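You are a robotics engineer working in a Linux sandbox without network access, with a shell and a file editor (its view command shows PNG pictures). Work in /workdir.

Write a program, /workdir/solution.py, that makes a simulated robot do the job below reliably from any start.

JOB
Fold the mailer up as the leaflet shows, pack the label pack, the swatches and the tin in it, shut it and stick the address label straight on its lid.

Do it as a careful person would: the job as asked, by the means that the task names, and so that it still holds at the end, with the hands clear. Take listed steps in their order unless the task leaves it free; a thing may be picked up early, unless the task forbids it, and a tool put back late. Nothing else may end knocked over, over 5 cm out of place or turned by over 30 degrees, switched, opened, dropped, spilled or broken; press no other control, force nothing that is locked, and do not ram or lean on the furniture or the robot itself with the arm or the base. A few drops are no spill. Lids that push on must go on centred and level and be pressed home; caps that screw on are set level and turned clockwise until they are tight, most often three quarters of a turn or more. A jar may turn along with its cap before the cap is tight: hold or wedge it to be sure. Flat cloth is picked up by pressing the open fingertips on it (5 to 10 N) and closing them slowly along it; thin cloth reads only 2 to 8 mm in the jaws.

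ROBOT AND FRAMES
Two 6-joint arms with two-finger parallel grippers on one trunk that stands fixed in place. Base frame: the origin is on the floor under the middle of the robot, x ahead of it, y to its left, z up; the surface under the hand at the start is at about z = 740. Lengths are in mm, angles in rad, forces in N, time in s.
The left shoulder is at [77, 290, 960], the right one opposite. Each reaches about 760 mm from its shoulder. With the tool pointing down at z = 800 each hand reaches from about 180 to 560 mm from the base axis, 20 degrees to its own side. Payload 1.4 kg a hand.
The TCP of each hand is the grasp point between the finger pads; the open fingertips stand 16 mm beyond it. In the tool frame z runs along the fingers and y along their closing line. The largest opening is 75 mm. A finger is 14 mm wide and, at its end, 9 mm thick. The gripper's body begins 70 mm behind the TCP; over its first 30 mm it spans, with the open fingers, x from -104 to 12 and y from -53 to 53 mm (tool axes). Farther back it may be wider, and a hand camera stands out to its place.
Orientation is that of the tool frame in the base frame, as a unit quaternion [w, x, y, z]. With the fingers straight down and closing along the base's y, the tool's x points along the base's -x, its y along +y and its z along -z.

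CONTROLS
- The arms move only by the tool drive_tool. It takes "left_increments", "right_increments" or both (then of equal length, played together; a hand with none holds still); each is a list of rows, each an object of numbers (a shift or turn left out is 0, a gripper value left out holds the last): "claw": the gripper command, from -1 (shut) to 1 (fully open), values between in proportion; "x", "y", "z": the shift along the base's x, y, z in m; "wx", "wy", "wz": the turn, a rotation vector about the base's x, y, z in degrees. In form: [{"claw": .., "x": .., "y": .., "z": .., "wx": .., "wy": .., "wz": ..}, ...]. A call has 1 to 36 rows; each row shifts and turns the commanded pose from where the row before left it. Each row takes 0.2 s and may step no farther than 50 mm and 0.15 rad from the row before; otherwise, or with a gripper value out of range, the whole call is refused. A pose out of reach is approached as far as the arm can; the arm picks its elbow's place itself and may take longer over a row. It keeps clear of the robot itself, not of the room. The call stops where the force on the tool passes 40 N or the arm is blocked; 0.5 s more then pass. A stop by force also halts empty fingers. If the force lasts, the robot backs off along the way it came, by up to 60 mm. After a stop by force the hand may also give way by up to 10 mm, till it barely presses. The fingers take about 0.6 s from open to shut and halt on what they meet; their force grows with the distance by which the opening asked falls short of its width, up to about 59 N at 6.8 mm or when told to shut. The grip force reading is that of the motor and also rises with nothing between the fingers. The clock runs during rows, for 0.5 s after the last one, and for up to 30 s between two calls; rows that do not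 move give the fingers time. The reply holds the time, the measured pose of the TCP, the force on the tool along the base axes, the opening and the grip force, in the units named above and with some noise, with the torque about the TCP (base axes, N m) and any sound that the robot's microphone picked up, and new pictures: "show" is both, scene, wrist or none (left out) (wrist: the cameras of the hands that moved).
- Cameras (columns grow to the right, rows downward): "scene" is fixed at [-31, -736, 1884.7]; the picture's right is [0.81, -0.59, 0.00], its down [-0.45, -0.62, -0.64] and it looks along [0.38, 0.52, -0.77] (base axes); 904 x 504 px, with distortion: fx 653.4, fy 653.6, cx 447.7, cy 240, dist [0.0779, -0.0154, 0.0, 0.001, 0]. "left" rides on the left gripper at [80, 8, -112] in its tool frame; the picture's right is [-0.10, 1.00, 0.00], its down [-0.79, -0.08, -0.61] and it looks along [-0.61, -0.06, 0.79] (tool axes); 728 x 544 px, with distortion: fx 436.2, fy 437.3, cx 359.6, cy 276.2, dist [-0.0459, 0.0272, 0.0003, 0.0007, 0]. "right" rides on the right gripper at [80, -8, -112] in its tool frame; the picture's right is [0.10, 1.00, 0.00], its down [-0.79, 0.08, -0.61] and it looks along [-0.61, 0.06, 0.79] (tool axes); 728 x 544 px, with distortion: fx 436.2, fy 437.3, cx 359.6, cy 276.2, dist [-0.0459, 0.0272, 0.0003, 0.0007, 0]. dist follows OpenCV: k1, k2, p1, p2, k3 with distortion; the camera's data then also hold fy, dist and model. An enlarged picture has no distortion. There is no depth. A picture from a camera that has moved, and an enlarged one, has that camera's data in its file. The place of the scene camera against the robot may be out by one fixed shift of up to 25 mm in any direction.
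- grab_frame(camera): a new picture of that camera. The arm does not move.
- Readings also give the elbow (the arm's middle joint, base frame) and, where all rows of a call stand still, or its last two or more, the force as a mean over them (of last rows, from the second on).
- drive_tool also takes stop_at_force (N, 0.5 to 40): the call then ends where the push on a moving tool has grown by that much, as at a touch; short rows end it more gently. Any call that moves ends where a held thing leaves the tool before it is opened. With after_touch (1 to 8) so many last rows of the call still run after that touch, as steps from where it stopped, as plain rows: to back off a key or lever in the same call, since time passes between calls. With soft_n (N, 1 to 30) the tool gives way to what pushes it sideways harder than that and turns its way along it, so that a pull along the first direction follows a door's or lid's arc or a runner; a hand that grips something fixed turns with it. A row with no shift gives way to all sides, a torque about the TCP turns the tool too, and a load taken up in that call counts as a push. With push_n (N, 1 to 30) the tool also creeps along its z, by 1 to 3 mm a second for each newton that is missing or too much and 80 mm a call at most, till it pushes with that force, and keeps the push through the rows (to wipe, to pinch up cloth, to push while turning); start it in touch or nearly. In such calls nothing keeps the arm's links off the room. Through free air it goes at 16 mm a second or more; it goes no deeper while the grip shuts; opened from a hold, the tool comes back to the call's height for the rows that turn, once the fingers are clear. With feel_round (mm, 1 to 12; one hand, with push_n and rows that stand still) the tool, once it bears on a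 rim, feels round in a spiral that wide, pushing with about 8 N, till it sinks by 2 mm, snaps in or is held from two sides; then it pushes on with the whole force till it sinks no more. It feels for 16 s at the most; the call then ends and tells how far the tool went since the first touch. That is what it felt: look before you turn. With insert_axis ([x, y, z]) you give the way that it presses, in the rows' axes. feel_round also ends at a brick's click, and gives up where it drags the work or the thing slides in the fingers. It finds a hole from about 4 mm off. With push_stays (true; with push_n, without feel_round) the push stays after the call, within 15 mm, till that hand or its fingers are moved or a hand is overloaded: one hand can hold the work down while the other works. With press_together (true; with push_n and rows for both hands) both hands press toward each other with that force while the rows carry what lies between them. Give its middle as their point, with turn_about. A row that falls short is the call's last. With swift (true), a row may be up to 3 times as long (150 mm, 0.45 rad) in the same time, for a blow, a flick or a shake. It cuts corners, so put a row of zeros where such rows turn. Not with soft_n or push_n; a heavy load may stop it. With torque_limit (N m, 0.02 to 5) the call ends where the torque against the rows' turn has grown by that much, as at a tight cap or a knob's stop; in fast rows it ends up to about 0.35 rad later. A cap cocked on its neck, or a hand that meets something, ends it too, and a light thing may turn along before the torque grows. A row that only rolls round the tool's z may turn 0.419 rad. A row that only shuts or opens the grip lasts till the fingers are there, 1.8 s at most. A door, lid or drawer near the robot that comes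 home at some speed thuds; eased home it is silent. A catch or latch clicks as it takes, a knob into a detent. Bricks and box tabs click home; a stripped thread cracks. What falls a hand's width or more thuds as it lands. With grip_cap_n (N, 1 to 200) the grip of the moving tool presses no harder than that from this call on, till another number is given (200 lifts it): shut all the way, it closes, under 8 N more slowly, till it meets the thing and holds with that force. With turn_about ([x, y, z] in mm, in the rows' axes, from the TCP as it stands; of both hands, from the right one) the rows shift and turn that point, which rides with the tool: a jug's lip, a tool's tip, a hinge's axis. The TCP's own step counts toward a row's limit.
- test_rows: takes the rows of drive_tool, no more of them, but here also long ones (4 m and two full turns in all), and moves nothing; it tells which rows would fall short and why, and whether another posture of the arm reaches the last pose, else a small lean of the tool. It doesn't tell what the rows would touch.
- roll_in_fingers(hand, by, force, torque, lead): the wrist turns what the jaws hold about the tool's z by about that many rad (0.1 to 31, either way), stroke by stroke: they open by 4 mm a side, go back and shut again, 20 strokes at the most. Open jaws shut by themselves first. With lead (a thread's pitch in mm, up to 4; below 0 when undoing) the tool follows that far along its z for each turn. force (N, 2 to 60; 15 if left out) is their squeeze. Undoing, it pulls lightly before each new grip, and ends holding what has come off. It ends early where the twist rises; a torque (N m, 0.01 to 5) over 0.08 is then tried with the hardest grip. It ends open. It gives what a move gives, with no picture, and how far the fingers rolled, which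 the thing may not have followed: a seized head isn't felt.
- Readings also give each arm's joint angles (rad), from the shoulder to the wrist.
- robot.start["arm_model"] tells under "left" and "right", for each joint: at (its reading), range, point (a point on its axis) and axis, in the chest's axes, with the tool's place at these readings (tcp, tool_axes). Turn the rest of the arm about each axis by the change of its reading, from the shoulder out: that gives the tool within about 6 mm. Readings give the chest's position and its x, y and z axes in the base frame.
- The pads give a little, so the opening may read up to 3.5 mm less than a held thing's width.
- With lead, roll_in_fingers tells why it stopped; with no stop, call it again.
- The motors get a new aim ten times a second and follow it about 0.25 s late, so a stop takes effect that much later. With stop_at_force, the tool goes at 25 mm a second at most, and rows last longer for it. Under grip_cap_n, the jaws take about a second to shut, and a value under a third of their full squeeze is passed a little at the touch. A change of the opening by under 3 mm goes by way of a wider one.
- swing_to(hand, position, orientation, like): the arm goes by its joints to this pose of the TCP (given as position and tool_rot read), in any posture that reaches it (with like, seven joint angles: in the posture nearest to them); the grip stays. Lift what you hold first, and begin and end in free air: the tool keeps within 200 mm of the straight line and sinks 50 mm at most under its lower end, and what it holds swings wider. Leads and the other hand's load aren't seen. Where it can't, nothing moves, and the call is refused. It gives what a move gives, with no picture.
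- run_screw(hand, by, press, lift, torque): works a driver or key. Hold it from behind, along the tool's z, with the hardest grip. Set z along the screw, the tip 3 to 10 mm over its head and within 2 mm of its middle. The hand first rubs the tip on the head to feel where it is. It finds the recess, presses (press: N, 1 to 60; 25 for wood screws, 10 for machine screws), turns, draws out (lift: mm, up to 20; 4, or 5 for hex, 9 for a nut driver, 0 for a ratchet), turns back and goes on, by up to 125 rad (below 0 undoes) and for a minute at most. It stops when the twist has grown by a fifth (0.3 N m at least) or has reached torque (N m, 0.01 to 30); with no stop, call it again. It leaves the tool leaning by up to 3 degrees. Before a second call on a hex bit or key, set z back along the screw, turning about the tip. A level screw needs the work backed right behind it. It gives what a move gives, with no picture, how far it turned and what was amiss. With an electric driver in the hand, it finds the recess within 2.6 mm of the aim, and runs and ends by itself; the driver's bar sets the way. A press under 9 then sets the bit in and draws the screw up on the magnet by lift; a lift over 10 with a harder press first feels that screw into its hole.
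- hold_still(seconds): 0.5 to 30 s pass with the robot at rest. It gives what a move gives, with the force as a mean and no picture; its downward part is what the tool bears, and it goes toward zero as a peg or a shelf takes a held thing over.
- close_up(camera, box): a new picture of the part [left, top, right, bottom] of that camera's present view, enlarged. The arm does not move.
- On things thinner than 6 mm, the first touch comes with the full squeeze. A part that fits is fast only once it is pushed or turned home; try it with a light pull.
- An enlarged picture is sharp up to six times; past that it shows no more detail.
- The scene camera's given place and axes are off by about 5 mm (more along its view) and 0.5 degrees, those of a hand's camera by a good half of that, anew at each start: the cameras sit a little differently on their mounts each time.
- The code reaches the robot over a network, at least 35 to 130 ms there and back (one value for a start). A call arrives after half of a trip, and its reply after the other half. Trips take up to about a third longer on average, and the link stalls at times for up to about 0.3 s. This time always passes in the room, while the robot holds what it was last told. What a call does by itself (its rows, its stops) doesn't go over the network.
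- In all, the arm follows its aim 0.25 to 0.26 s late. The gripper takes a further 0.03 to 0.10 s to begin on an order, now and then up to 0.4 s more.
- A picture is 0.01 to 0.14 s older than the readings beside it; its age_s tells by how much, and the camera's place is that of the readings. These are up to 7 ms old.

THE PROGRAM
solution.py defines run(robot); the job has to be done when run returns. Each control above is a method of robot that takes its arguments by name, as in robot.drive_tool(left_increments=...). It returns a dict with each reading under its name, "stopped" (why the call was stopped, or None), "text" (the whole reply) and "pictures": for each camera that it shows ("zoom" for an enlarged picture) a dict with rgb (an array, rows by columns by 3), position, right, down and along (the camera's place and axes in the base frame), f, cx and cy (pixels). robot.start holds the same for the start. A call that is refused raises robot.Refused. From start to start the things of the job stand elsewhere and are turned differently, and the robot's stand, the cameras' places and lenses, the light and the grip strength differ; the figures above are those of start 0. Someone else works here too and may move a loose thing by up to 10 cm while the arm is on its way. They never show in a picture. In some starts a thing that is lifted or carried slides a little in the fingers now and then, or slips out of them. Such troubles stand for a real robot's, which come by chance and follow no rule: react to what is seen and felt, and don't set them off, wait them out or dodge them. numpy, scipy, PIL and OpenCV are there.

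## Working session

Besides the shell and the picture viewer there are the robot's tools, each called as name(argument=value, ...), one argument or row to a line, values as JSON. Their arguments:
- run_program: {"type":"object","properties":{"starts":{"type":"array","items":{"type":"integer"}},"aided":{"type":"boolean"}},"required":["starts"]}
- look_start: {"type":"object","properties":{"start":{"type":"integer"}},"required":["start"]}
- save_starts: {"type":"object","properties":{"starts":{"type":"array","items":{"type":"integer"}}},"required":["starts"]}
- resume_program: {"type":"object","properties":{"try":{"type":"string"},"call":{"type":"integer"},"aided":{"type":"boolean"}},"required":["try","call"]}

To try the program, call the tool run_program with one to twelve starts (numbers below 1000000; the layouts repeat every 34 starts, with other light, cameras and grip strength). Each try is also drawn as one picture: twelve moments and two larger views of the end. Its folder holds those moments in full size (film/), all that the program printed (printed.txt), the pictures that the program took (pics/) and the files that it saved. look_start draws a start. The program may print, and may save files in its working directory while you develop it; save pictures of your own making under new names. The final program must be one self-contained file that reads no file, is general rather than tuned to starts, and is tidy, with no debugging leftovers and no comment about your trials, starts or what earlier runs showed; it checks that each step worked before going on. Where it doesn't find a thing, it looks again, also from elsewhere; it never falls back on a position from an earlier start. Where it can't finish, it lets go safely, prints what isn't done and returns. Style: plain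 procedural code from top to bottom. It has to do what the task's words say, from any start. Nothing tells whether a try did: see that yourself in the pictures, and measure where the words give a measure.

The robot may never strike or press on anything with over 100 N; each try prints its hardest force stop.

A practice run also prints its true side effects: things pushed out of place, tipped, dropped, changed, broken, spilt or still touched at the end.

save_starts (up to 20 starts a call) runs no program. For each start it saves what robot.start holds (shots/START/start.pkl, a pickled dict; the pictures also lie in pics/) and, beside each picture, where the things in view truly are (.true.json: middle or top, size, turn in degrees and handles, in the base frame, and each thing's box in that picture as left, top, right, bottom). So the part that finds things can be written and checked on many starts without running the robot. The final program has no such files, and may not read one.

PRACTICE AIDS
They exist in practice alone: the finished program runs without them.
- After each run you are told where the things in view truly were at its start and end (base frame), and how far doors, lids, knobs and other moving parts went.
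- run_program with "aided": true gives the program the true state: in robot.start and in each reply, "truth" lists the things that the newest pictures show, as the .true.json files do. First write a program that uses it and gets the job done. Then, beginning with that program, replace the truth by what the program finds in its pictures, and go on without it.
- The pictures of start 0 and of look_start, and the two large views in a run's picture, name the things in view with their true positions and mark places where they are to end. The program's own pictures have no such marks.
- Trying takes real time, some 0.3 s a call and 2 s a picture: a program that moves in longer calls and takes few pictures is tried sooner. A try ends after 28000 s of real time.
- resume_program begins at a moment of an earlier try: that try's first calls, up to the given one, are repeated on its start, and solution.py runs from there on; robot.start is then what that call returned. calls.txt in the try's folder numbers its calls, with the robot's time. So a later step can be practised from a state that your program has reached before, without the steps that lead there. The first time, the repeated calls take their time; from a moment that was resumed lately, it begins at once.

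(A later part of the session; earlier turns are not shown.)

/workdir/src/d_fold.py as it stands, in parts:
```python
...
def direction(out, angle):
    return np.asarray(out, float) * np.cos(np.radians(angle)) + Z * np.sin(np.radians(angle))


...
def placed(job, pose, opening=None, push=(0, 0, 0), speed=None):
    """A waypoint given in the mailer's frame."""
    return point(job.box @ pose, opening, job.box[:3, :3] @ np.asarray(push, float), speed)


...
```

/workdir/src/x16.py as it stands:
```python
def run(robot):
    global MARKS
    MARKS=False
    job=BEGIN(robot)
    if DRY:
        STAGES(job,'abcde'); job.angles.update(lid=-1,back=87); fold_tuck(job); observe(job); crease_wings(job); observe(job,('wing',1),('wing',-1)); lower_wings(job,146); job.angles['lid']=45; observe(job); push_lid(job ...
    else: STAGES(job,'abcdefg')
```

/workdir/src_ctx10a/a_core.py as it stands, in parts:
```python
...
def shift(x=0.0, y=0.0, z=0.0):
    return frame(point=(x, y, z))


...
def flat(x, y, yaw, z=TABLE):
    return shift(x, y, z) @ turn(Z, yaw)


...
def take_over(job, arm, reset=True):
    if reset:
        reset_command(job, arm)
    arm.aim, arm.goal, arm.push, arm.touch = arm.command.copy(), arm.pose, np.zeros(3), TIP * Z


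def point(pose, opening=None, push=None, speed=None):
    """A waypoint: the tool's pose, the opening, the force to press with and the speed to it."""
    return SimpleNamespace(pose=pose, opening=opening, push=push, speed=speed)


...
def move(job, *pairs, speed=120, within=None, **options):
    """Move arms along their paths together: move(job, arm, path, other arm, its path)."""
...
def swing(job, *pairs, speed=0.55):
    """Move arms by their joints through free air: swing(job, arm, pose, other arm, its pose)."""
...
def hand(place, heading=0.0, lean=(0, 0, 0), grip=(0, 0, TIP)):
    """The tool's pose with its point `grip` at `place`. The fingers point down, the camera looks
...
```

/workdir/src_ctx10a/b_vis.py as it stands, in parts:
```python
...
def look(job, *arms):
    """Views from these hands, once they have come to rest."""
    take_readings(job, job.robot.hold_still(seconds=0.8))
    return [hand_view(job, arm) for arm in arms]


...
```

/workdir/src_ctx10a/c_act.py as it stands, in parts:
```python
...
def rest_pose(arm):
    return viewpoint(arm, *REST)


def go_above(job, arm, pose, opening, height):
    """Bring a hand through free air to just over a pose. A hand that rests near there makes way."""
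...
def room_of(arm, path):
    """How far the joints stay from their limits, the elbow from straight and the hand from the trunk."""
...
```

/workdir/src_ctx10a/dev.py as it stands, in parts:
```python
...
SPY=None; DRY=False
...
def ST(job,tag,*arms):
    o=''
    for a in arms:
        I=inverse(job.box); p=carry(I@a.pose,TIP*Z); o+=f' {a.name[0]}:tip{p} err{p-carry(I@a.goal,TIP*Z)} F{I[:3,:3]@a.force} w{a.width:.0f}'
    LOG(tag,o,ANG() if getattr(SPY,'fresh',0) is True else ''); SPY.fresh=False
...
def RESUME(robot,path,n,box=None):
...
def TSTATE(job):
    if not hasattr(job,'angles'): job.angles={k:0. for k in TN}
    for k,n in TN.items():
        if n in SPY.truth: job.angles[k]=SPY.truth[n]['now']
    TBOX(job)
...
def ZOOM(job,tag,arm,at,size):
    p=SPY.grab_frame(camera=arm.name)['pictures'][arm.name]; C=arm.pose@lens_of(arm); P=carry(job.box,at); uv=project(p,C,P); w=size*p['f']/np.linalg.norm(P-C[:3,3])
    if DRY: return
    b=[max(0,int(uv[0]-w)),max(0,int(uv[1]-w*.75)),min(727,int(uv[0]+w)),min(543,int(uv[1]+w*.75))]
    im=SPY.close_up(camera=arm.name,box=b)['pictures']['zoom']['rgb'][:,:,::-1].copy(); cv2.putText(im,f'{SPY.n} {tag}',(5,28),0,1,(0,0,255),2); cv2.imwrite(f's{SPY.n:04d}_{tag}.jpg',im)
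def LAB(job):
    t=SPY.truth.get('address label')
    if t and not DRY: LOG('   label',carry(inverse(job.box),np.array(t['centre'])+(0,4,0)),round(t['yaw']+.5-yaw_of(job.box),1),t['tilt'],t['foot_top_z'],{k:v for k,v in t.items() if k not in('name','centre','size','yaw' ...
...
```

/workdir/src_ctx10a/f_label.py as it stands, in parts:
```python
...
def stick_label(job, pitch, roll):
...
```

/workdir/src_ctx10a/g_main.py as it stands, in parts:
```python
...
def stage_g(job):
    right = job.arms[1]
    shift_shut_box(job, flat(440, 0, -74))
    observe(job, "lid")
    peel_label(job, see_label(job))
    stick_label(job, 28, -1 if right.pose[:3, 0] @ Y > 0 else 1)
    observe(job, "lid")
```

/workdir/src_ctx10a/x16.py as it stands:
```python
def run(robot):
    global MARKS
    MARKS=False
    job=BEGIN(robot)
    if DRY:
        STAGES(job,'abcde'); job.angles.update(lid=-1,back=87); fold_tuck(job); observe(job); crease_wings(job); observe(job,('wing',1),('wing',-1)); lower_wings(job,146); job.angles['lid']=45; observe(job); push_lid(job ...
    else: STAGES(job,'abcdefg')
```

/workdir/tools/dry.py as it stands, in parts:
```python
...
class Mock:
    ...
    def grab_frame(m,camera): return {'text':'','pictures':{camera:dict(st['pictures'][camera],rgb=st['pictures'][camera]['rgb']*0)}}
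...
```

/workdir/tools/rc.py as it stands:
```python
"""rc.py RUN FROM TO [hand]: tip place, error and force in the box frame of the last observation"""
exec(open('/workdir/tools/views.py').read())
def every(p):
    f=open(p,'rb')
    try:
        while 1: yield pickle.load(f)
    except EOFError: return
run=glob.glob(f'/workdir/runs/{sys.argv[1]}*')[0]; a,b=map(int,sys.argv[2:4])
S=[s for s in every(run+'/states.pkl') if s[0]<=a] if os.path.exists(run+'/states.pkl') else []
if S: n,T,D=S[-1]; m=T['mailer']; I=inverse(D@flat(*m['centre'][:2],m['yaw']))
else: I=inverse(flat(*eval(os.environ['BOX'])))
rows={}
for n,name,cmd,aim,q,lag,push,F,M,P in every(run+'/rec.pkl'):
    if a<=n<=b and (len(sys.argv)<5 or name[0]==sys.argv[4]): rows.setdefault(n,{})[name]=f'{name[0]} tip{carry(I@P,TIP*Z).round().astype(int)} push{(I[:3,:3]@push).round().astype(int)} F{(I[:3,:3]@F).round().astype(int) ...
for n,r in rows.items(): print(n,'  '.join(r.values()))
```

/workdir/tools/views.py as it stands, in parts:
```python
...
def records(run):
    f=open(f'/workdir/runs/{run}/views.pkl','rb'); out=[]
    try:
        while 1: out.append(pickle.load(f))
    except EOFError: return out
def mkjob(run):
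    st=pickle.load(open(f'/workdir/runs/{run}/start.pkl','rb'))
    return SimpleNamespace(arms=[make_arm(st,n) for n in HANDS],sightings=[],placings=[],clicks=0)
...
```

```bash
cd /workdir; ./l3 70 170 086 | tail -58; ls runs/086_start22/film
```

```text
[419 672s] 32 r:tip[81 36 7 ] err[-14 -8 -9] F[0 -2 28 ] w8 lP=1 rP=57 rI=122 box=[387, 3],-91
[420 673s] ~ heard: click, click
[423 676s] 32 r:tip[83 35 2] err[-13 -9 -13] F[-4 0 24] w15 lP=1 rP=82 rI=98 box=[387, 3],-91
[430 685s] ==> F=88 B=84 L=-1 rP=82 rI=98 box=[384, -8, 745],-92,t2
[437 703s] ~ stopped in row 6 (left hand): the held thing left the tool
[441 705s] rolled l:tip[-82 41 29] err[8 -2 -0] F[0 -1 6] w18 r:tip[102 31 11] err[-0 -9 -5] F[-1 1 5] w17 lP=39 lI=127 rP=82 rI=98 box=[390, -15],-96
[443 708s] set l:tip[-84 41 15] err[11 -4 -2] F[0 -2 11] w18 lP=50 lI=123 rP=82 rI=98 box=[390, -15],-95
[445 709s] 32 l:tip[-88 34 6] err[8 -10 -9] F[-6 -3 36] w9 lP=60 lI=120 rP=81 rI=98 box=[392, -18],-95
[446 710s] ~ heard: click, click
[449 713s] 32 l:tip[-91 36 2] err[5 -9 -13] F[0 -0 31] w14 lP=83 lI=97 rP=81 rI=98 box=[392, -18],-95
[459 726s] ==> lP=83 rP=81 rI=98 box=[393, -17],-95
[459 726s] CHECKPOINT d call 459
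[474 743s] ==> lP=83 lI=96 rP=81 rI=98 box=[383, -1],-89
[491 764s] in l:tip[-41 -6 11] err[0 -3 0] F[1 0 -0] w44 F=89 B=84 lP=83 lI=96 rP=81 rI=98 box=[383, 1],-90
[511 793s] in l:tip[7 0 12] err[7 3 1] F[3 0 0] w41 F=89 B=84 lP=83 lI=96 rP=81 rI=98 box=[382, 5],-91
[532 821s] in r:tip[51 0 11] err[-0 3 3] F[-0 -0 0 ] w47 F=89 B=84 L=-2 lI=96 rP=81 box=[382, 7],-91
[541 830s] ==> lP=83 lI=96 rP=81 rI=98 box=[382, 7],-91
[541 830s] CHECKPOINT e call 541
[548 839s] held l:tip[-76 75 129] err[-1 -0 -2] F[-1 1 4] w2 r:tip[17 110 221 ] err[-0 -0 0] F[-0 -0 -2] w0 F=89 B=84 L=-2 lP=83 lI=96 box=[383, 7],-90
[550 841s] 50 l:tip[-76 74 129] err[-1 -1 -2] F[-1 -1 9] w2 r:tip[20 74 216] err[2 13 3] F[2 1 2] w0 B=84 L=-1 T=18 lP=83 lI=96 box=[377, 10],-94
[552 843s] 95 l:tip[-76 73 129] err[-1 -1 -2] F[-0 0 5] w2 r:tip[18 70 172] err[0 -6 -8] F[0 -2 3] w60 B=84 T=102 lP=83 lI=96 lW=4 box=[373, 13],-96
[554 844s] 133 l:tip[-76 76 128] err[-1 0 -3] F[-0 1 1] w2 r:tip[20 80 149] err[2 -1 -8] F[1 -7 5] w60 B=84 L=10 T=134 lP=83 lI=96 rP=81 box=[369, 9, 754],-93,t12
[555 846s] ~ stopped in row 5 (right hand): the held thing left the tool
[559 848s] squeezed l:tip[-76 73 129] err[-1 -2 -2] F[-0 2 7] w2 r:tip[16 68 157] err[-1 -5 5] F[0 -3 0] w17 B=84 L=1 T=147 lP=83 lI=97 rP=81 box=[377, 9, 744],-92,t2
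[566 858s] ==> lP=83 lI=97 rP=81 rI=98 box=[377, 8],-92
[572 866s] gripped l:tip[-121 72 132 ] err[-0 0 0] F[1 -0 -0] w2 r:tip[122 72 129] err[1 0 -2] F[-0 -1 -0] w2 lP=83 lI=97 rP=81 rI=98 box=[377, 9],-93
[574 870s] bent l:tip[-97 38 135] err[-0 -1 0] F[-2 -0 -1] w2 r:tip[97 39 132 ] err[0 -0 -2] F[3 -1 -0] w2 L=1 T=83 lP=83 lW=71 rP=81 rI=98 rW=72 box=[377, 8],-92
[580 877s] ==> lP=83 lI=97 lW=35 rP=81 rI=98 rW=35 box=[384, 6],-89
[588 886s] in l:tip[-93 47 137] err[-1 -0 -4] F[-4 3 -1] w27 r:tip[95 46 140 ] err[3 -1 -2] F[4 2 -0] w27 T=83 lP=83 lI=97 lW=87 rP=81 rW=85 box=[384, 7],-90
[590 888s] clamp l:tip[-92 47 137 ] err[-0 -1 -5] F[-9 3 1] w27 r:tip[92 46 140 ] err[1 -1 -2] F[10 3 1] w27 L=1 T=83 lP=83 lI=97 lW=88 rP=81 rW=86 box=[384, 7],-90
[592 889s] 100 l:tip[-93 28 131 ] err[-1 0 -2] F[-10 3 1] w27 r:tip[91 28 133] err[-0 0 -0] F[8 3 2] w27 L=13 T=83 lP=83 lI=97 lW=88 rP=81 rW=87 box=[382, 7],-90
[594 891s] 115 l:tip[-92 13 122] err[-1 2 1] F[-9 3 2 ] w27 r:tip[91 12 124] err[0 1 4] F[10 1 2] w27 lP=83 lI=97 lW=88 rP=81 rI=98 rW=88 box=[382, 7],-90
[596 893s] 131 l:tip[-91 3 111 ] err[-0 5 7] F[-11 0 2 ] w27 r:tip[90 1 113] err[-0 3 10] F[11 0 2] w27 L=35 lP=83 lI=97 lW=89 rP=81 rI=98 rW=89 box=[383, 7],-90
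[598 894s] 146 l:tip[-91 -10 83] err[0 -0 1] F[-11 -1 3] w27 r:tip[92 -6 84] err[0 2 2] F[11 1 2] w27 lP=83 lI=97 lW=88 rP=81 rI=98 rW=88 box=[393, 6],-88
[604 902s] ==> L=41 T=83 lP=83 lI=97 lW=87 rP=81 rI=98 rW=87 box=[387, 6],-89
[608 910s] 32 r:tip[9 -26 113] err[3 0 3] F[-0 -0 4] w30 F=89 B=86 L=59 T=104 lP=83 lW=88 rP=81 rI=98 rW=88 box=[387, 5],-89
[610 912s] 18 r:tip[9 -35 87] err[3 -0 -1] F[1 -1 3] w30 F=89 B=86 L=76 T=98 lP=83 lW=89 rP=81 rI=98 rW=89 box=[387, 5],-89
[612 915s] 0 r:tip[9 -44 66] err[3 6 -2] F[2 -2 4] w51 F=89 B=86 L=94 T=85 lP=82 lW=89 rP=79 rI=100 rW=88 box=[389, 5],-89
[614 916s] home r:tip[11 -43 60] err[4 7 -4] F[-0 -3 13] w50 F=89 B=85 L=97 T=83 lP=81 lW=89 rP=79 rI=101 rW=88 box=[389, 5],-89
[616 921s] eased r:tip[10 -49 77] err[4 -1 -2] F[-1 1 -0] w50 F=89 L=97 T=82 lP=81 lI=98 lW=89 rP=79 rI=101 rW=88 box=[389, 5],-89
[622 931s] ==> F=89 L=97 T=82 lP=81 lI=98 lW=89 rP=79 rI=101 rW=88 box=[389, 5],-89
[622 931s] CHECKPOINT f call 622
[634 949s] ==> F=89 L=97 T=82 lP=81 lI=98 lW=89 rP=79 rI=101 rW=88 box=[444, 3],-73
[648 968s] gripped r:tip[437 -60 83] err[2 3 8] F[-0 -1 1] w0 F=89 L=97 T=82 lP=81 lI=98 lW=89 rP=79 rI=101 rW=88 box=[444, 3],-73
[659 981s] hover r:tip[23 -19 128] err[3 -1 -5] F[-0 -0 1] w0 F=89 B=84 L=97 T=82 lP=81 lI=98 lW=89 rP=79 rI=101 rW=88 box=[444, 3],-73
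[659 981s] label [13 17 97 ] 2 39 [806.0, 868] {}
[661 983s] touch r:tip[23 -28 107] err[3 -0 -2] F[0 0 1] w0 F=89 B=84 L=97 T=82 lP=81 lI=98 lW=89 rP=79 rI=101 rW=88 box=[444, 3],-73
[661 983s] label [15 15 86 ] 1 23 [806.0, 846] {}
[663 985s] down r:tip[21 -36 76] err[1 2 4] F[0 0 3] w0 F=89 B=84 L=97 T=82 lP=81 lI=98 lW=89 rP=79 rI=101 rW=88 box=[444, 4],-74
[663 985s] label [14 8 69 ] 1 1 [804.0, 813] {}
[670 996s] held l:tip[15 12 65] err[-4 6 1] F[-2 -0 13] w0 r:tip[21 -36 77] err[1 2 4] F[-0 2 1] w0 F=89 B=84 L=98 T=82 lP=81 lI=99 lW=88 rP=79 rI=101 box=[444, 4],-74
[670 996s] label [14 8 68 ] 1 2 [803.0, 814] {}
[672 997s] open l:tip[15 12 65] err[-4 6 1] F[-3 -0 13] w0 r:tip[21 -33 83] err[1 5 7] F[0 1 -1] w12 F=89 B=84 L=98 T=82 lP=81 lI=99 lW=88 rP=79 rI=102 box=[444, 3],-74
[672 997s] label [14 8 68 ] 1 2 [803.0, 814] {}
[674 999s] away l:tip[23 -2 66 ] err[3 -8 1] F[-0 -1 11] w0 r:tip[28 -55 86] err[8 12 10] F[0 7 -4] w12 F=89 B=85 L=97 T=82 lP=81 lI=99 lW=88 rP=79 rI=102 box=[428, -11],
[674 999s] label [24 -12 70 ] -1 2 [803.0, 817] {}
[680 1009s] ==> F=89 L=97 T=82 lP=81 lI=99 lW=88 rP=79 rI=102 rW=88 box=[426, -64],-60
[680 1009s] CHECKPOINT g call 680
00_588s.png
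01_664s.png
02_685s.png
03_744s.png
04_830s.png
05_859s.png
06_886s.png
07_902s.png
08_916s.png
09_983s.png
10_997s.png
11_1010s.png
```

View /workdir/runs/086_start22/film.png

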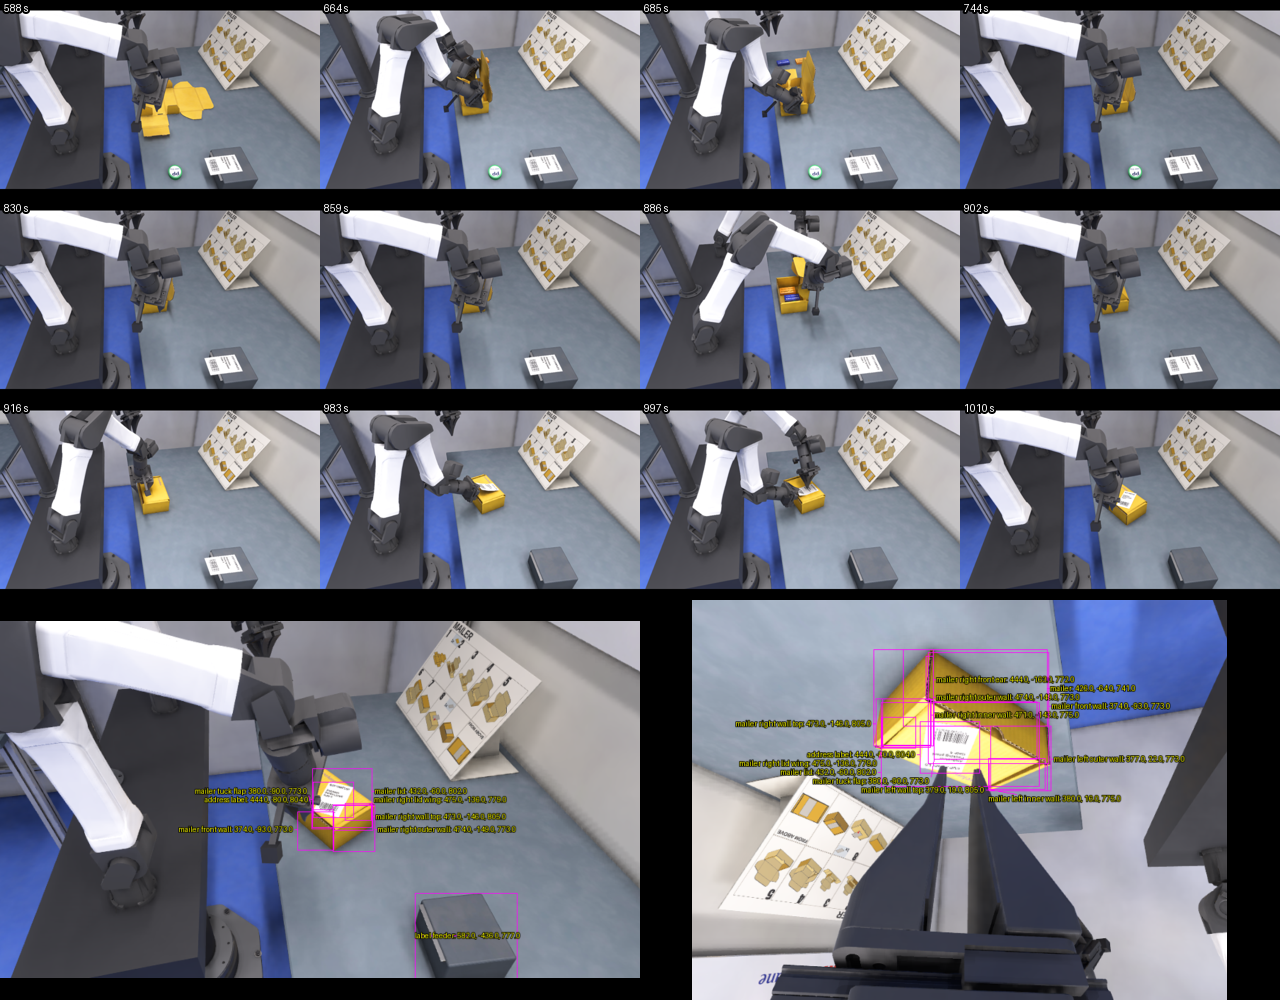

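```bash
cd /workdir; ./l3 16 150 077 | sed -E 's/F=8.*box/box/'; python3 tools/rc.py 086_start22 646 680 r | cut -c1-120 | tail -22; python3 - <<'E'
import cv2,numpy as np
a=[cv2.imread(f'/workdir/runs/086_start22/film/{n}.png') for n in('09_983s','10_997s','11_1010s')]
print(a[0].shape)
cv2.imwrite('/workdir/v/a.png',np.hstack([cv2.resize(i[170:330,390:570],None,fx=2.2,fy=2.2,interpolation=cv2.INTER_CUBIC) for i in a]))
E
```

```text
[527 847s] CHECKPOINT i call 527
[534 855s] hover r:tip[21 -20 129] err[1 -2 -4] F[-0 0 1] w0 box=[439, -65],-75
[534 855s] label [29 11 99 ] 0 40 [807.0, 871] {}
[536 857s] touch r:tip[22 -30 104] err[2 -2 -5] F[0 0 2] w0 box=[439, -65],-75
[536 857s] label [30 8 86 ] -1 22 [806.0, 846] {}
[538 859s] down r:tip[21 -33 83] err[1 5 11] F[-0 0 4 ] w0 box=[439, -65],-75
[538 859s] label [30 5 75 ] -1 2 [806.0, 825] {}
[545 871s] held l:tip[16 9 67 ] err[-3 3 2] F[-1 1 15] w0 r:tip[21 -36 78 ] err[1 3 5] F[1 3 0] w0 F=89 B=91 L=92 T=99 lP=82 lI=97 lW=89 rI=96 rW=88 b
[545 871s] label [30 1 71 ] -2 3 [802.0, 819] {}
[547 872s] open l:tip[17 9 66] err[-3 3 2] F[-2 0 13] w0 r:tip[22 -38 77] err[2 0 0] F[1 0 -1] w12 F=89 B=91 L=92 T=99 lP=82 lI=97 lW=89 rI=96 rW=88 b
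[547 872s] label [31 0 67 ] -2 3 [802.0, 812] {}
[549 874s] away l:tip[17 9 66] err[-2 3 2] F[-1 0 14] w0 r:tip[22 -67 76] err[2 -0 0] F[0 1 -1] w12 F=89 B=91 L=92 T=99 lP=82 lI=97 lW=89 rI=96 rW=88 
[549 874s] label [31 -0 63 ] -2 3 [801.0, 806] {}
[552 880s] free l:tip[-415 -32 190] err[-1 -3 0] F[0 1 1] w0 box=[439, -66],-75
[552 880s] label [31 -0 64 ] -2 3 [801.0, 806] {}
[552 880s] CHECKPOINT j call 552
650 r tip[441 -53 113] push[0 0 0] F[ 1 -1 -2] dq[  0  -3 -10  12   6   7]
651 r tip[443 -50 129] push[0 0 0] F[ 0 -1 -2] dq[-1 -4 -8 10  7  6]
652 r tip[445 -43 154] push[0 0 0] F[ 0 -1 -1] dq[-2 -1 -3  1  6  8]
653 r tip[ 14 -19 168] push[0 0 0] F[-1  2  0] dq[  8  -1  -5   1 -11  -1]
654 r tip[ 20 -24 124] push[0 0 0] F[0 1 2] dq[ 9  9  5 24 10  8]
655 r tip[ 14 -15 139] push[0 0 0] F[-1 -1 -1] dq[ 10   7 -17  -8   3   2]
656 r tip[ 16 -14 141] push[0 0 0] F[-1  2 -2] dq[  4  -6 -20  10   1  -2]
657 r tip[ 23 -20 132] push[0 0 0] F[-1  0  1] dq[-6 -7  1 20 -3 -1]
658 r tip[ 24 -20 128] push[0 0 0] F[-1 -1  1] dq[-8  3  1 16 -4 -2]
660 r tip[ 23 -28 107] push[0 0 0] F[0 0 1] dq[-8 -1  1 12 -5  0]
662 r tip[ 22 -37  77] push[0 0 0] F[1 0 4] dq[-3 -7  0 -5  8  4]
664 r tip[ 22 -37  77] push[0 0 0] F[1 1 3] dq[-1 -4  1 -9 12  5]
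665 r tip[ 22 -36  77] push[0 0 0] F[-1  1  2] dq[ -1  -3   1 -15  13   8]
666 r tip[ 22 -36  77] push[0 0 0] F[0 0 2] dq[ -1  -2   1 -16  13   8]
667 r tip[ 22 -36  77] push[0 0 0] F[0 1 1] dq[ -1  -2   1 -17  14   9]
668 r tip[ 22 -37  77] push[0 0 0] F[ 1 -1  2] dq[  0  -2   1 -16  14   8]
669 r tip[ 22 -37  77] push[0 0 0] F[-1  3  2] dq[  1  -3   1 -14  17   8]
671 r tip[ 22 -34  84] push[0 0 0] F[ 0  1 -1] dq[  0   9  -1 -44  21   8]
673 r tip[ 28 -55  87] push[0 0 0] F[ 1  7 -4] dq[-14   4 -16 -29  38   9]
675 r tip[ 26 -60  86] push[0 0 0] F[ 1  2 -2] dq[ -4  -1   0 -33  38  10]
676 r tip[ 240 -174  213] push[0 0 0] F[-1  0 -2] dq[ 14 -17   5 -17  11  30]
677 r tip[ 237 -178  213] push[0 0 0] F[-1  0 -1] dq[ 11 -17   5   5   1   3]
(400, 640, 3)
```

View /workdir/v/a.png

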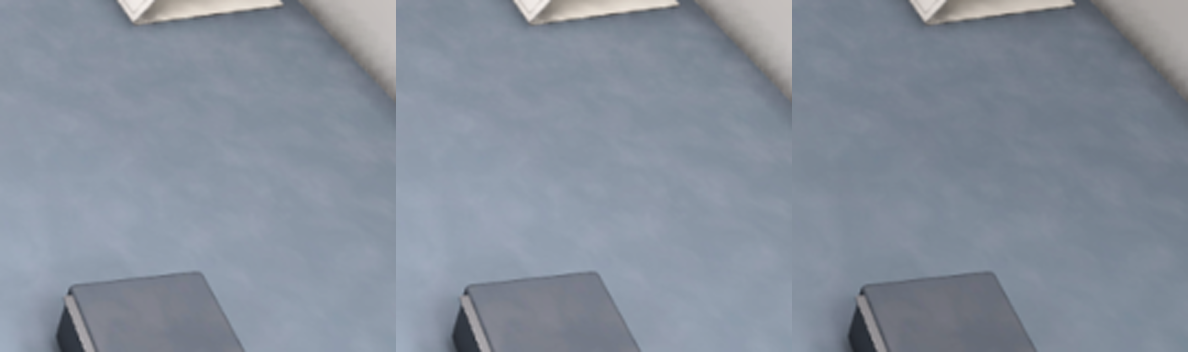

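```bash
cd /workdir; python3 - <<'E'
import cv2,numpy as np
a=[cv2.imread(f'/workdir/runs/086_start22/film/{n}.png') for n in('09_983s','10_997s','11_1010s')]
cv2.imwrite('/workdir/v/a.png',np.hstack([cv2.resize(i[130:260,270:400],None,fx=2.7,fy=2.7,interpolation=cv2.INTER_CUBIC) for i in a]))
E
python3 - <<'E'
exec(open('/workdir/tools/views.py').read())
R=records('086_start22')
print([(r['n'],r['name'][0]) for r in R][-12:])
t=[r for r in R if r['tag']=='label'][0]['truth']; print(t['address label'],t['label feeder'])
E
```

```text
[(578, 'l'), (579, 'r'), (602, 'l'), (603, 'r'), (620, 'l'), (621, 'r'), (632, 'l'), (633, 'r'), (637, 'r'), (640, 'r'), (678, 'l'), (679, 'r')]
{'name': 'address label', 'centre': [551.0, -434.0, 815.0], 'size': [60.0, 105.0, 0.0], 'yaw': -93.0, 'tilt': 0, 'foot_top_z': [814.0, 816.0]} {'name': 'label feeder', 'centre': [582.0, -436.0, 777.0], 'size': [120.0, 118.0, 75.0], 'yaw': -93.0, 'tilt': 0, 'foot_top_z': [740.0, 815.0]}
```

View /workdir/v/a.png

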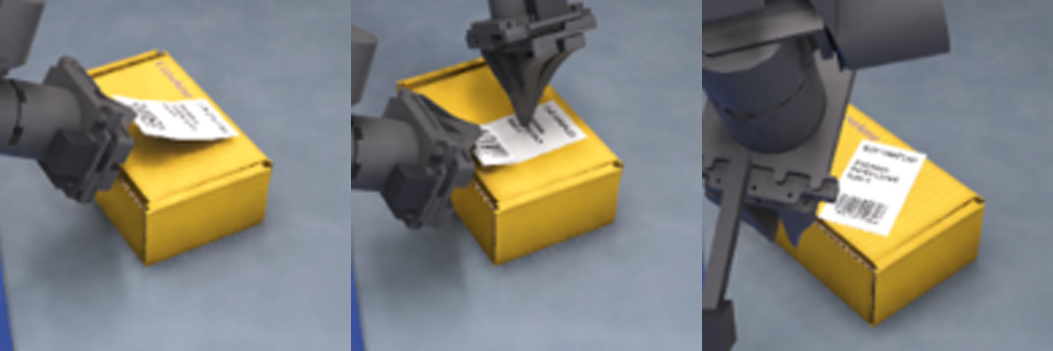

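```bash
cd /workdir
cat > /tmp/f.py <<'E'
exec(open('/workdir/tools/views.py').read())
job=mkjob('081_start22'); L,R=job.arms
print(np.degrees(R.limits).round())
for yaw in(-90,-82,-74,-66):
  for cx,cy in((440,0),(440,-60),(410,0)):
    box=flat(cx,cy,yaw); o=[]
    for roll in(-1,1):
      o.append([round(room_of(R,[box@hand((20,-40,z),90+roll*90,(p-90)*Y)]),2) for p,z in((28,130),(28,72),(50,70),(75,70),(95,70))])
    print(yaw,cx,cy,o)
E
python3 /tmp/f.py
```

```text
[[-148.  173.]
 [ -88.  118.]
 [   2.  175.]
 [ -88.   88.]
 [   2.  178.]
 [-118.  118.]]
-90 440 0 [[np.float64(-0.83), np.float64(-0.83), np.float64(-1.09), np.float64(-1.05), np.float64(-0.89)], [np.float64(0.49), np.float64(0.49), np.float64(0.78), np.float64(0.8), np.float64(0.32)]]
-90 440 -60 [[np.float64(0.06), np.float64(0.06), np.float64(-0.81), np.float64(-0.78), np.float64(0.03)], [np.float64(0.49), np.float64(0.49), np.float64(0.78), np.float64(0.92), np.float64(0.45)]]
-90 410 0 [[np.float64(-1.01), np.float64(-1.01), np.float64(-1.23), np.float64(-1.16), np.float64(-0.98)], [np.float64(0.29), np.float64(0.29), np.float64(0.58), np.float64(0.83), np.float64(0.41)]]
-82 440 0 [[np.float64(0.12), np.float64(0.12), np.float64(0.0), np.float64(0.0), np.float64(0.06)], [np.float64(0.48), np.float64(0.48), np.float64(0.77), np.float64(0.86), np.float64(0.33)]]
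-82 440 -60 [[np.float64(0.22), np.float64(0.22), np.float64(0.14), np.float64(0.14), np.float64(0.19)], [np.float64(0.48), np.float64(0.48), np.float64(0.77), np.float64(0.97), np.float64(0.46)]]
-82 410 0 [[np.float64(0.06), np.float64(0.06), np.float64(-0.82), np.float64(-0.79), np.float64(0.02)], [np.float64(0.28), np.float64(0.28), np.float64(0.57), np.float64(0.89), np.float64(0.42)]]
-74 440 0 [[np.float64(0.27), np.float64(0.27), np.float64(0.18), np.float64(0.18), np.float64(0.21)], [np.float64(0.5), np.float64(0.5), np.float64(0.78), np.float64(0.91), np.float64(0.34)]]
-74 440 -60 [[np.float64(0.29), np.float64(0.28), np.float64(0.32), np.float64(0.32), np.float64(0.34)], [np.float64(0.45), np.float64(0.44), np.float64(0.7), np.float64(0.89), np.float64(0.47)]]
-74 410 0 [[np.float64(0.22), np.float64(0.22), np.float64(0.13), np.float64(0.13), np.float64(0.18)], [np.float64(0.3), np.float64(0.3), np.float64(0.58), np.float64(0.95), np.float64(0.42)]]
-66 440 0 [[np.float64(0.39), np.float64(0.39), np.float64(0.35), np.float64(0.35), np.float64(0.37)], [np.float64(0.54), np.float64(0.54), np.float64(0.81), np.float64(0.84), np.float64(0.35)]]
-66 440 -60 [[np.float64(0.31), np.float64(0.29), np.float64(0.49), np.float64(0.49), np.float64(0.49)], [np.float64(0.37), np.float64(0.37), np.float64(0.64), np.float64(0.72), np.float64(0.48)]]
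-66 410 0 [[np.float64(0.33), np.float64(0.33), np.float64(0.31), np.float64(0.31), np.float64(0.33)], [np.float64(0.34), np.float64(0.34), np.float64(0.61), np.float64(0.89), np.float64(0.43)]]
```

```bash
cd /workdir; cat > src/x18.py <<'E'
def run(robot):
    global TAG
    job=RESUME(robot,'/workdir/runs/086_start22/ck_f.pkl',652); left,right=job.arms; right.opening=0
    if DRY:
        job.box=flat(444,3,-73)
        for a in job.arms: take_over(job,a)
        swing(job,left,rest_pose(left))
    else: SPY.grab_frame(camera='scene'); SPY.grab_frame(camera='left'); TSTATE(job)
    pitch,roll=28,1
    far = np.array([20, 55.3, 66])
    def held(slope, lift=0.0, length=95.0, opening=None, du=0.0):
        tip = far + length * direction(-Y, slope) + Z * lift + X*du
        return placed(job, hand(tip, 90 + roll * 90, (pitch - 90) * Y), opening)
    def peek(tag):
        global TAG
        TAG=tag; look(job,left); TAG=''; ZOOM(job,tag,left,(20,0,75),75); ST(job,tag,right); LAB(job)
    view=job.box@hand((20,5,70),20,(-8,10,0),(-5,0,125))
    left.opening=75
    swing(job, right, held(39, 40).pose)
    move(job, right, held(39, 12), within=1.5)
    swing(job,left,view); peek('hang')
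    move(job, right, [held(39, 0), held(36, 0), held(28, 0, 94)], speed=25); peek('touch')
    move(job, right, [held(18, 0, 94), held(10, 0, 94.5), held(5, 0, 94.5)], speed=30,within=2); peek('down')
    move(job, right, held(5, 0, 94.5,None,7), speed=20); peek('aside')
    move(job, right, held(5, 0, 94.5), speed=20); peek('back')
    def smooth(along):
        def at(h,o=None,f=0): return placed(job,hand((20,along,64+along*0.06+h),90,(0,22,0)),o,-f*Z)
        move(job,left,[at(10,0),point(at(1).pose,speed=25),at(0,0,4),at(0,0,7),at(0,16,7),at(0,32,7),at(0,46,7),at(0,46,7)])
        ST(job,along,left); LAB(job)
        move(job,left,[at(0,46,2),at(10)])
    go_above(job,left,job.box@hand((20,48,70),90,(0,22,0)),0,30)
    for along in (48,33,18,3): smooth(along)
    left.opening=75
    swing(job,left,job.box@hand((20,5,70),20,(-25,10,0),(-5,0,165))); peek('wiped')
    def off(p,opening,v,z,f=0):
        pose=hand((0,0,0),90+roll*90,(p-90)*Y); n=direction(Y,90-p)
        return placed(job,shift(*np.array([20,v,z])+n*opening/2)@pose,opening,-f*Z)
    move(job,right,[off(28,0,-39,74),off(28,10,-39,74),off(28,10,-39,74)]); peek('open')
    move(job,right,[off(50,10,-39,73),off(75,10,-39,70),off(97,10,-39,67)],speed=80); peek('steep')
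    move(job,right,[off(97,10,-39,63,3),off(97,10,-39,63,6)]+[off(97,o,-39-(o-10),63+(o-10)*.12,6) for o in(16,22,28,34)],speed=20); peek('peeled')
    move(job,right,[off(97,34,-63,66,2),off(97,34,-63,90),off(97,34,-63,130)],speed=50); peek('free')
    swing(job,right,rest_pose(right))
    go_above(job,left,job.box@hand((20,-12,70),90,(0,22,0)),0,30)
    for along in (-12,-27,-42): smooth(along)
    left.opening=75; swing(job,left,view); peek('end')
E
./mk x18.py; python3 -W ignore tools/dry.py 22 2>&1 | grep -E '!!|EXC|time|rror' | tail -5
```

```text
[657 5s] EXC Trouble('the left hand cannot reach [484.  13. 
time 5
```

```bash
cd /workdir; python3 - <<'E'
s=open('src/x18.py').read()
s=s.replace("view=job.box@hand((20,5,70),20,(-8,10,0),(-5,0,125))","view=job.box@hand((20,5,70),10,(-24,-6,0),(-25,0,120))")
s=s.replace("def smooth(along):","def smooth(u,along):").replace("hand((20,along,64+along*0.06+h),90,(0,22,0))","hand((u,along,66+along*0.06+h),0,(-30,-3,0))").replace("at(0,16,7),at(0,32,7),at(0,46,7),at(0,46,7)","at(0,13,7),at(0,26,7),at(0,38,7),at(0,38,7)").replace("at(0,46,2)","at(0,38,2)")
s=s.replace("job.box@hand((20,48,70),90,(0,22,0))","job.box@hand((20,28,70),0,(-30,-3,0))").replace("for along in (48,33,18,3): smooth(along)","for u in (20,41,-1): smooth(u,28)")
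s=s.replace("job.box@hand((20,-12,70),90,(0,22,0))","job.box@hand((20,-22,70),0,(-30,-3,0))").replace("for along in (-12,-27,-42): smooth(along)","for u in (20,41,-1): smooth(u,-22)")
s=s.replace("job.box@hand((20,5,70),20,(-25,10,0),(-5,0,165))","job.box@hand((20,-10,70),0,(-48,0,0),(-25,0,200))")
open('src/x18.py','w').write(s)
E
./mk x18.py; python3 -W ignore tools/dry.py 22 2>&1 | grep -E '!!|EXC|time|rror' | tail -5
```

```text
[658 5s] !!  hands 5 [  5 -50 -26] [-78 -19 -45] table 133
[662 7s] !!  hands 5 [  7 -55 -45] [-85 -47 -63] table 105
[666 9s] !!  hands 19 [  7 -51 -31] [-85 -47 -63] table 69
[701 35s] !!  hands 41  table 99 LIMIT right j4 0.07
time 53
```

```bash
cd /workdir; sed -i 's/left.opening=75/left.opening=0/; s/hand((20,5,70),10,(-24,-6,0),(-25,0,120))/hand((20,15,70),0,(-28,0,0),(0,0,135))/; s/(-48,0,0),(-25,0,200)/(-48,0,0),(0,0,200)/' src/x18.py; ./mk x18.py; python3 -W ignore tools/dry.py 22 2>&1 | grep -E '!!|EXC|time|rror' | tail -5
```

```text
[701 35s] !!  hands 23 [-104   23  -55] [ -69  -49 -167] table 99 LIMIT right j4 0.07
time 54
```

resume_program(
  try="086_start22",
  call=652,
  aided=true,
)

```text
start 22: the program ran to its end; ended at 980 s after 8 calls; force stops 1, the hardest at 51 N; side effects: none; picture: runs/087_start22/film.png
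truly, at the start (base frame, mm): mailer middle [446.0, -28.0, 741.0], turned 153.0 degrees; label pack middle [492.0, 183.0, 748.0], turned -113.0 degrees; mailer inside top [445.0, -32.0, 743.0], turned 153.0 degrees; swatches middle [419.0, 288.0, 748.0], turned 114.0 degrees; tin middle [391.0, -359.0, 748.0], turned -179.0 degrees; address label middle [551.0, -434.0, 815.0], turned -93.0 degrees; mailer right lid wing middle [265.0, -137.0, 741.0], turned to 0.0 degrees (shut 90.0, open 0.0); mailer lid middle [364.0, -187.0, 741.0], turned to -0.0 degrees (shut 90.0, open 0.0); mailer tuck flap middle [324.0, -263.0, 741.0], turned to -0.0 degrees (shut 90.0, open 0.0); mailer right back ear middle [298.0, -51.0, 741.0], turned to 0.0 degrees (shut 90.0, open 0.0); mailer back wall middle [405.0, -109.0, 741.0], turned to -0.0 degrees (shut 90.0, open 0.0); mailer left lid wing middle [461.0, -239.0, 741.0], turned to 0.0 degrees (shut 90.0, open 0.0); mailer right outer wall middle [331.0, 32.0, 741.0], turned to -0.0 degrees (shut 90.0, open 0.0); mailer right wall top middle [300.0, 48.0, 741.0], turned to -0.0 degrees (shut 90.0, open 0.0); mailer left back ear middle [513.0, -163.0, 741.0], turned to 0.0 degrees (shut 90.0, open 0.0); mailer right inner wall middle [270.0, 64.0, 741.0], turned to -0.0 degrees (shut 90.0, open 0.0)
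truly, at the end (base frame, mm): mailer middle [200.0, -248.0, 27.0], turned -59.0 degrees; swatches middle [195.0, -277.0, 32.0], turned -149.0 degrees; tin middle [210.0, -319.0, 20.0], turned -81.0 degrees; address label middle [551.0, -434.0, 815.0], turned -93.0 degrees; label feeder middle [582.0, -436.0, 777.0], turned -93.0 degrees
truly, parts that move: mailer right lid wing turns from 90 (shut) to 0 (open) degrees: 0 at the start, -3 to 131.1 on the way, 72.7 at the end; mailer lid turns from 90 (shut) to 0 (open) degrees: -0 at the start, -6.3 to 33.4 on the way, 7 at the end; mailer tuck flap turns from 90 (shut) to 0 (open) degrees: -0 at the start, -0 to 172 on the way, 104.5 at the end; mailer right back ear turns from 90 (shut) to 0 (open) degrees: 0 at the start, 0 to 90.1 on the way, 89.5 at the end; mailer back wall turns from 90 (shut) to 0 (open) degrees: -0 at the start, -0.1 to 92.3 on the way, 83.8 at the end; mailer left lid wing turns from 90 (shut) to 0 (open) degrees: 0 at the start, -1.9 to 122.9 on the way, 69.9 at the end; mailer right outer wall turns from 90 (shut) to 0 (open) degrees: -0 at the start, -0 to 90.5 on the way, 89.6 at the end; mailer right wall top turns from 90 (shut) to 0 (open) degrees: -0 at the start, -0 to 83.8 on the way, 83.3 at the end
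```

```bash
cd /workdir; python3 - <<'E'
s=open('src/x18.py').read()
body=s[s.index("    far = np.array"):]
open('src/x19.py','w').write("def stick_label(job,pitch,roll):\n    left,right=job.arms\n"+body+open('src/x16.py').read().replace("MARKS=False","MARKS=not DRY"))
s=open('src/g_main.py').read()
s=s.replace("flat(440, 0, -74)","flat(430, -10, -74)")
open('src/g_main.py','w').write(s)
E
./mk x19.py; for n in 4 12 30; do JOB=/workdir/v/job$n.pkl python3 -W ignore tools/dry.py $n 2>&1 | grep -E '!!|EXC|time|rror' | tail -5; done
```

```text
time 604
time 613
[420 587s] !! stage_g/stick_label hands 17 [-104   23  -55] [ -68  -50 -167] table 105
time 609
```

```bash
cd /workdir; sed -i 's/(-48,0,0),(0,0,200)/(-52,0,0),(0,0,225)/' src/x19.py; ./mk x19.py; for n in 30; do JOB=/workdir/v/job$n.pkl python3 -W ignore tools/dry.py $n 2>&1 | grep -E '!!|EXC|time|rror' | tail -5; done
```

```text
time 610
```

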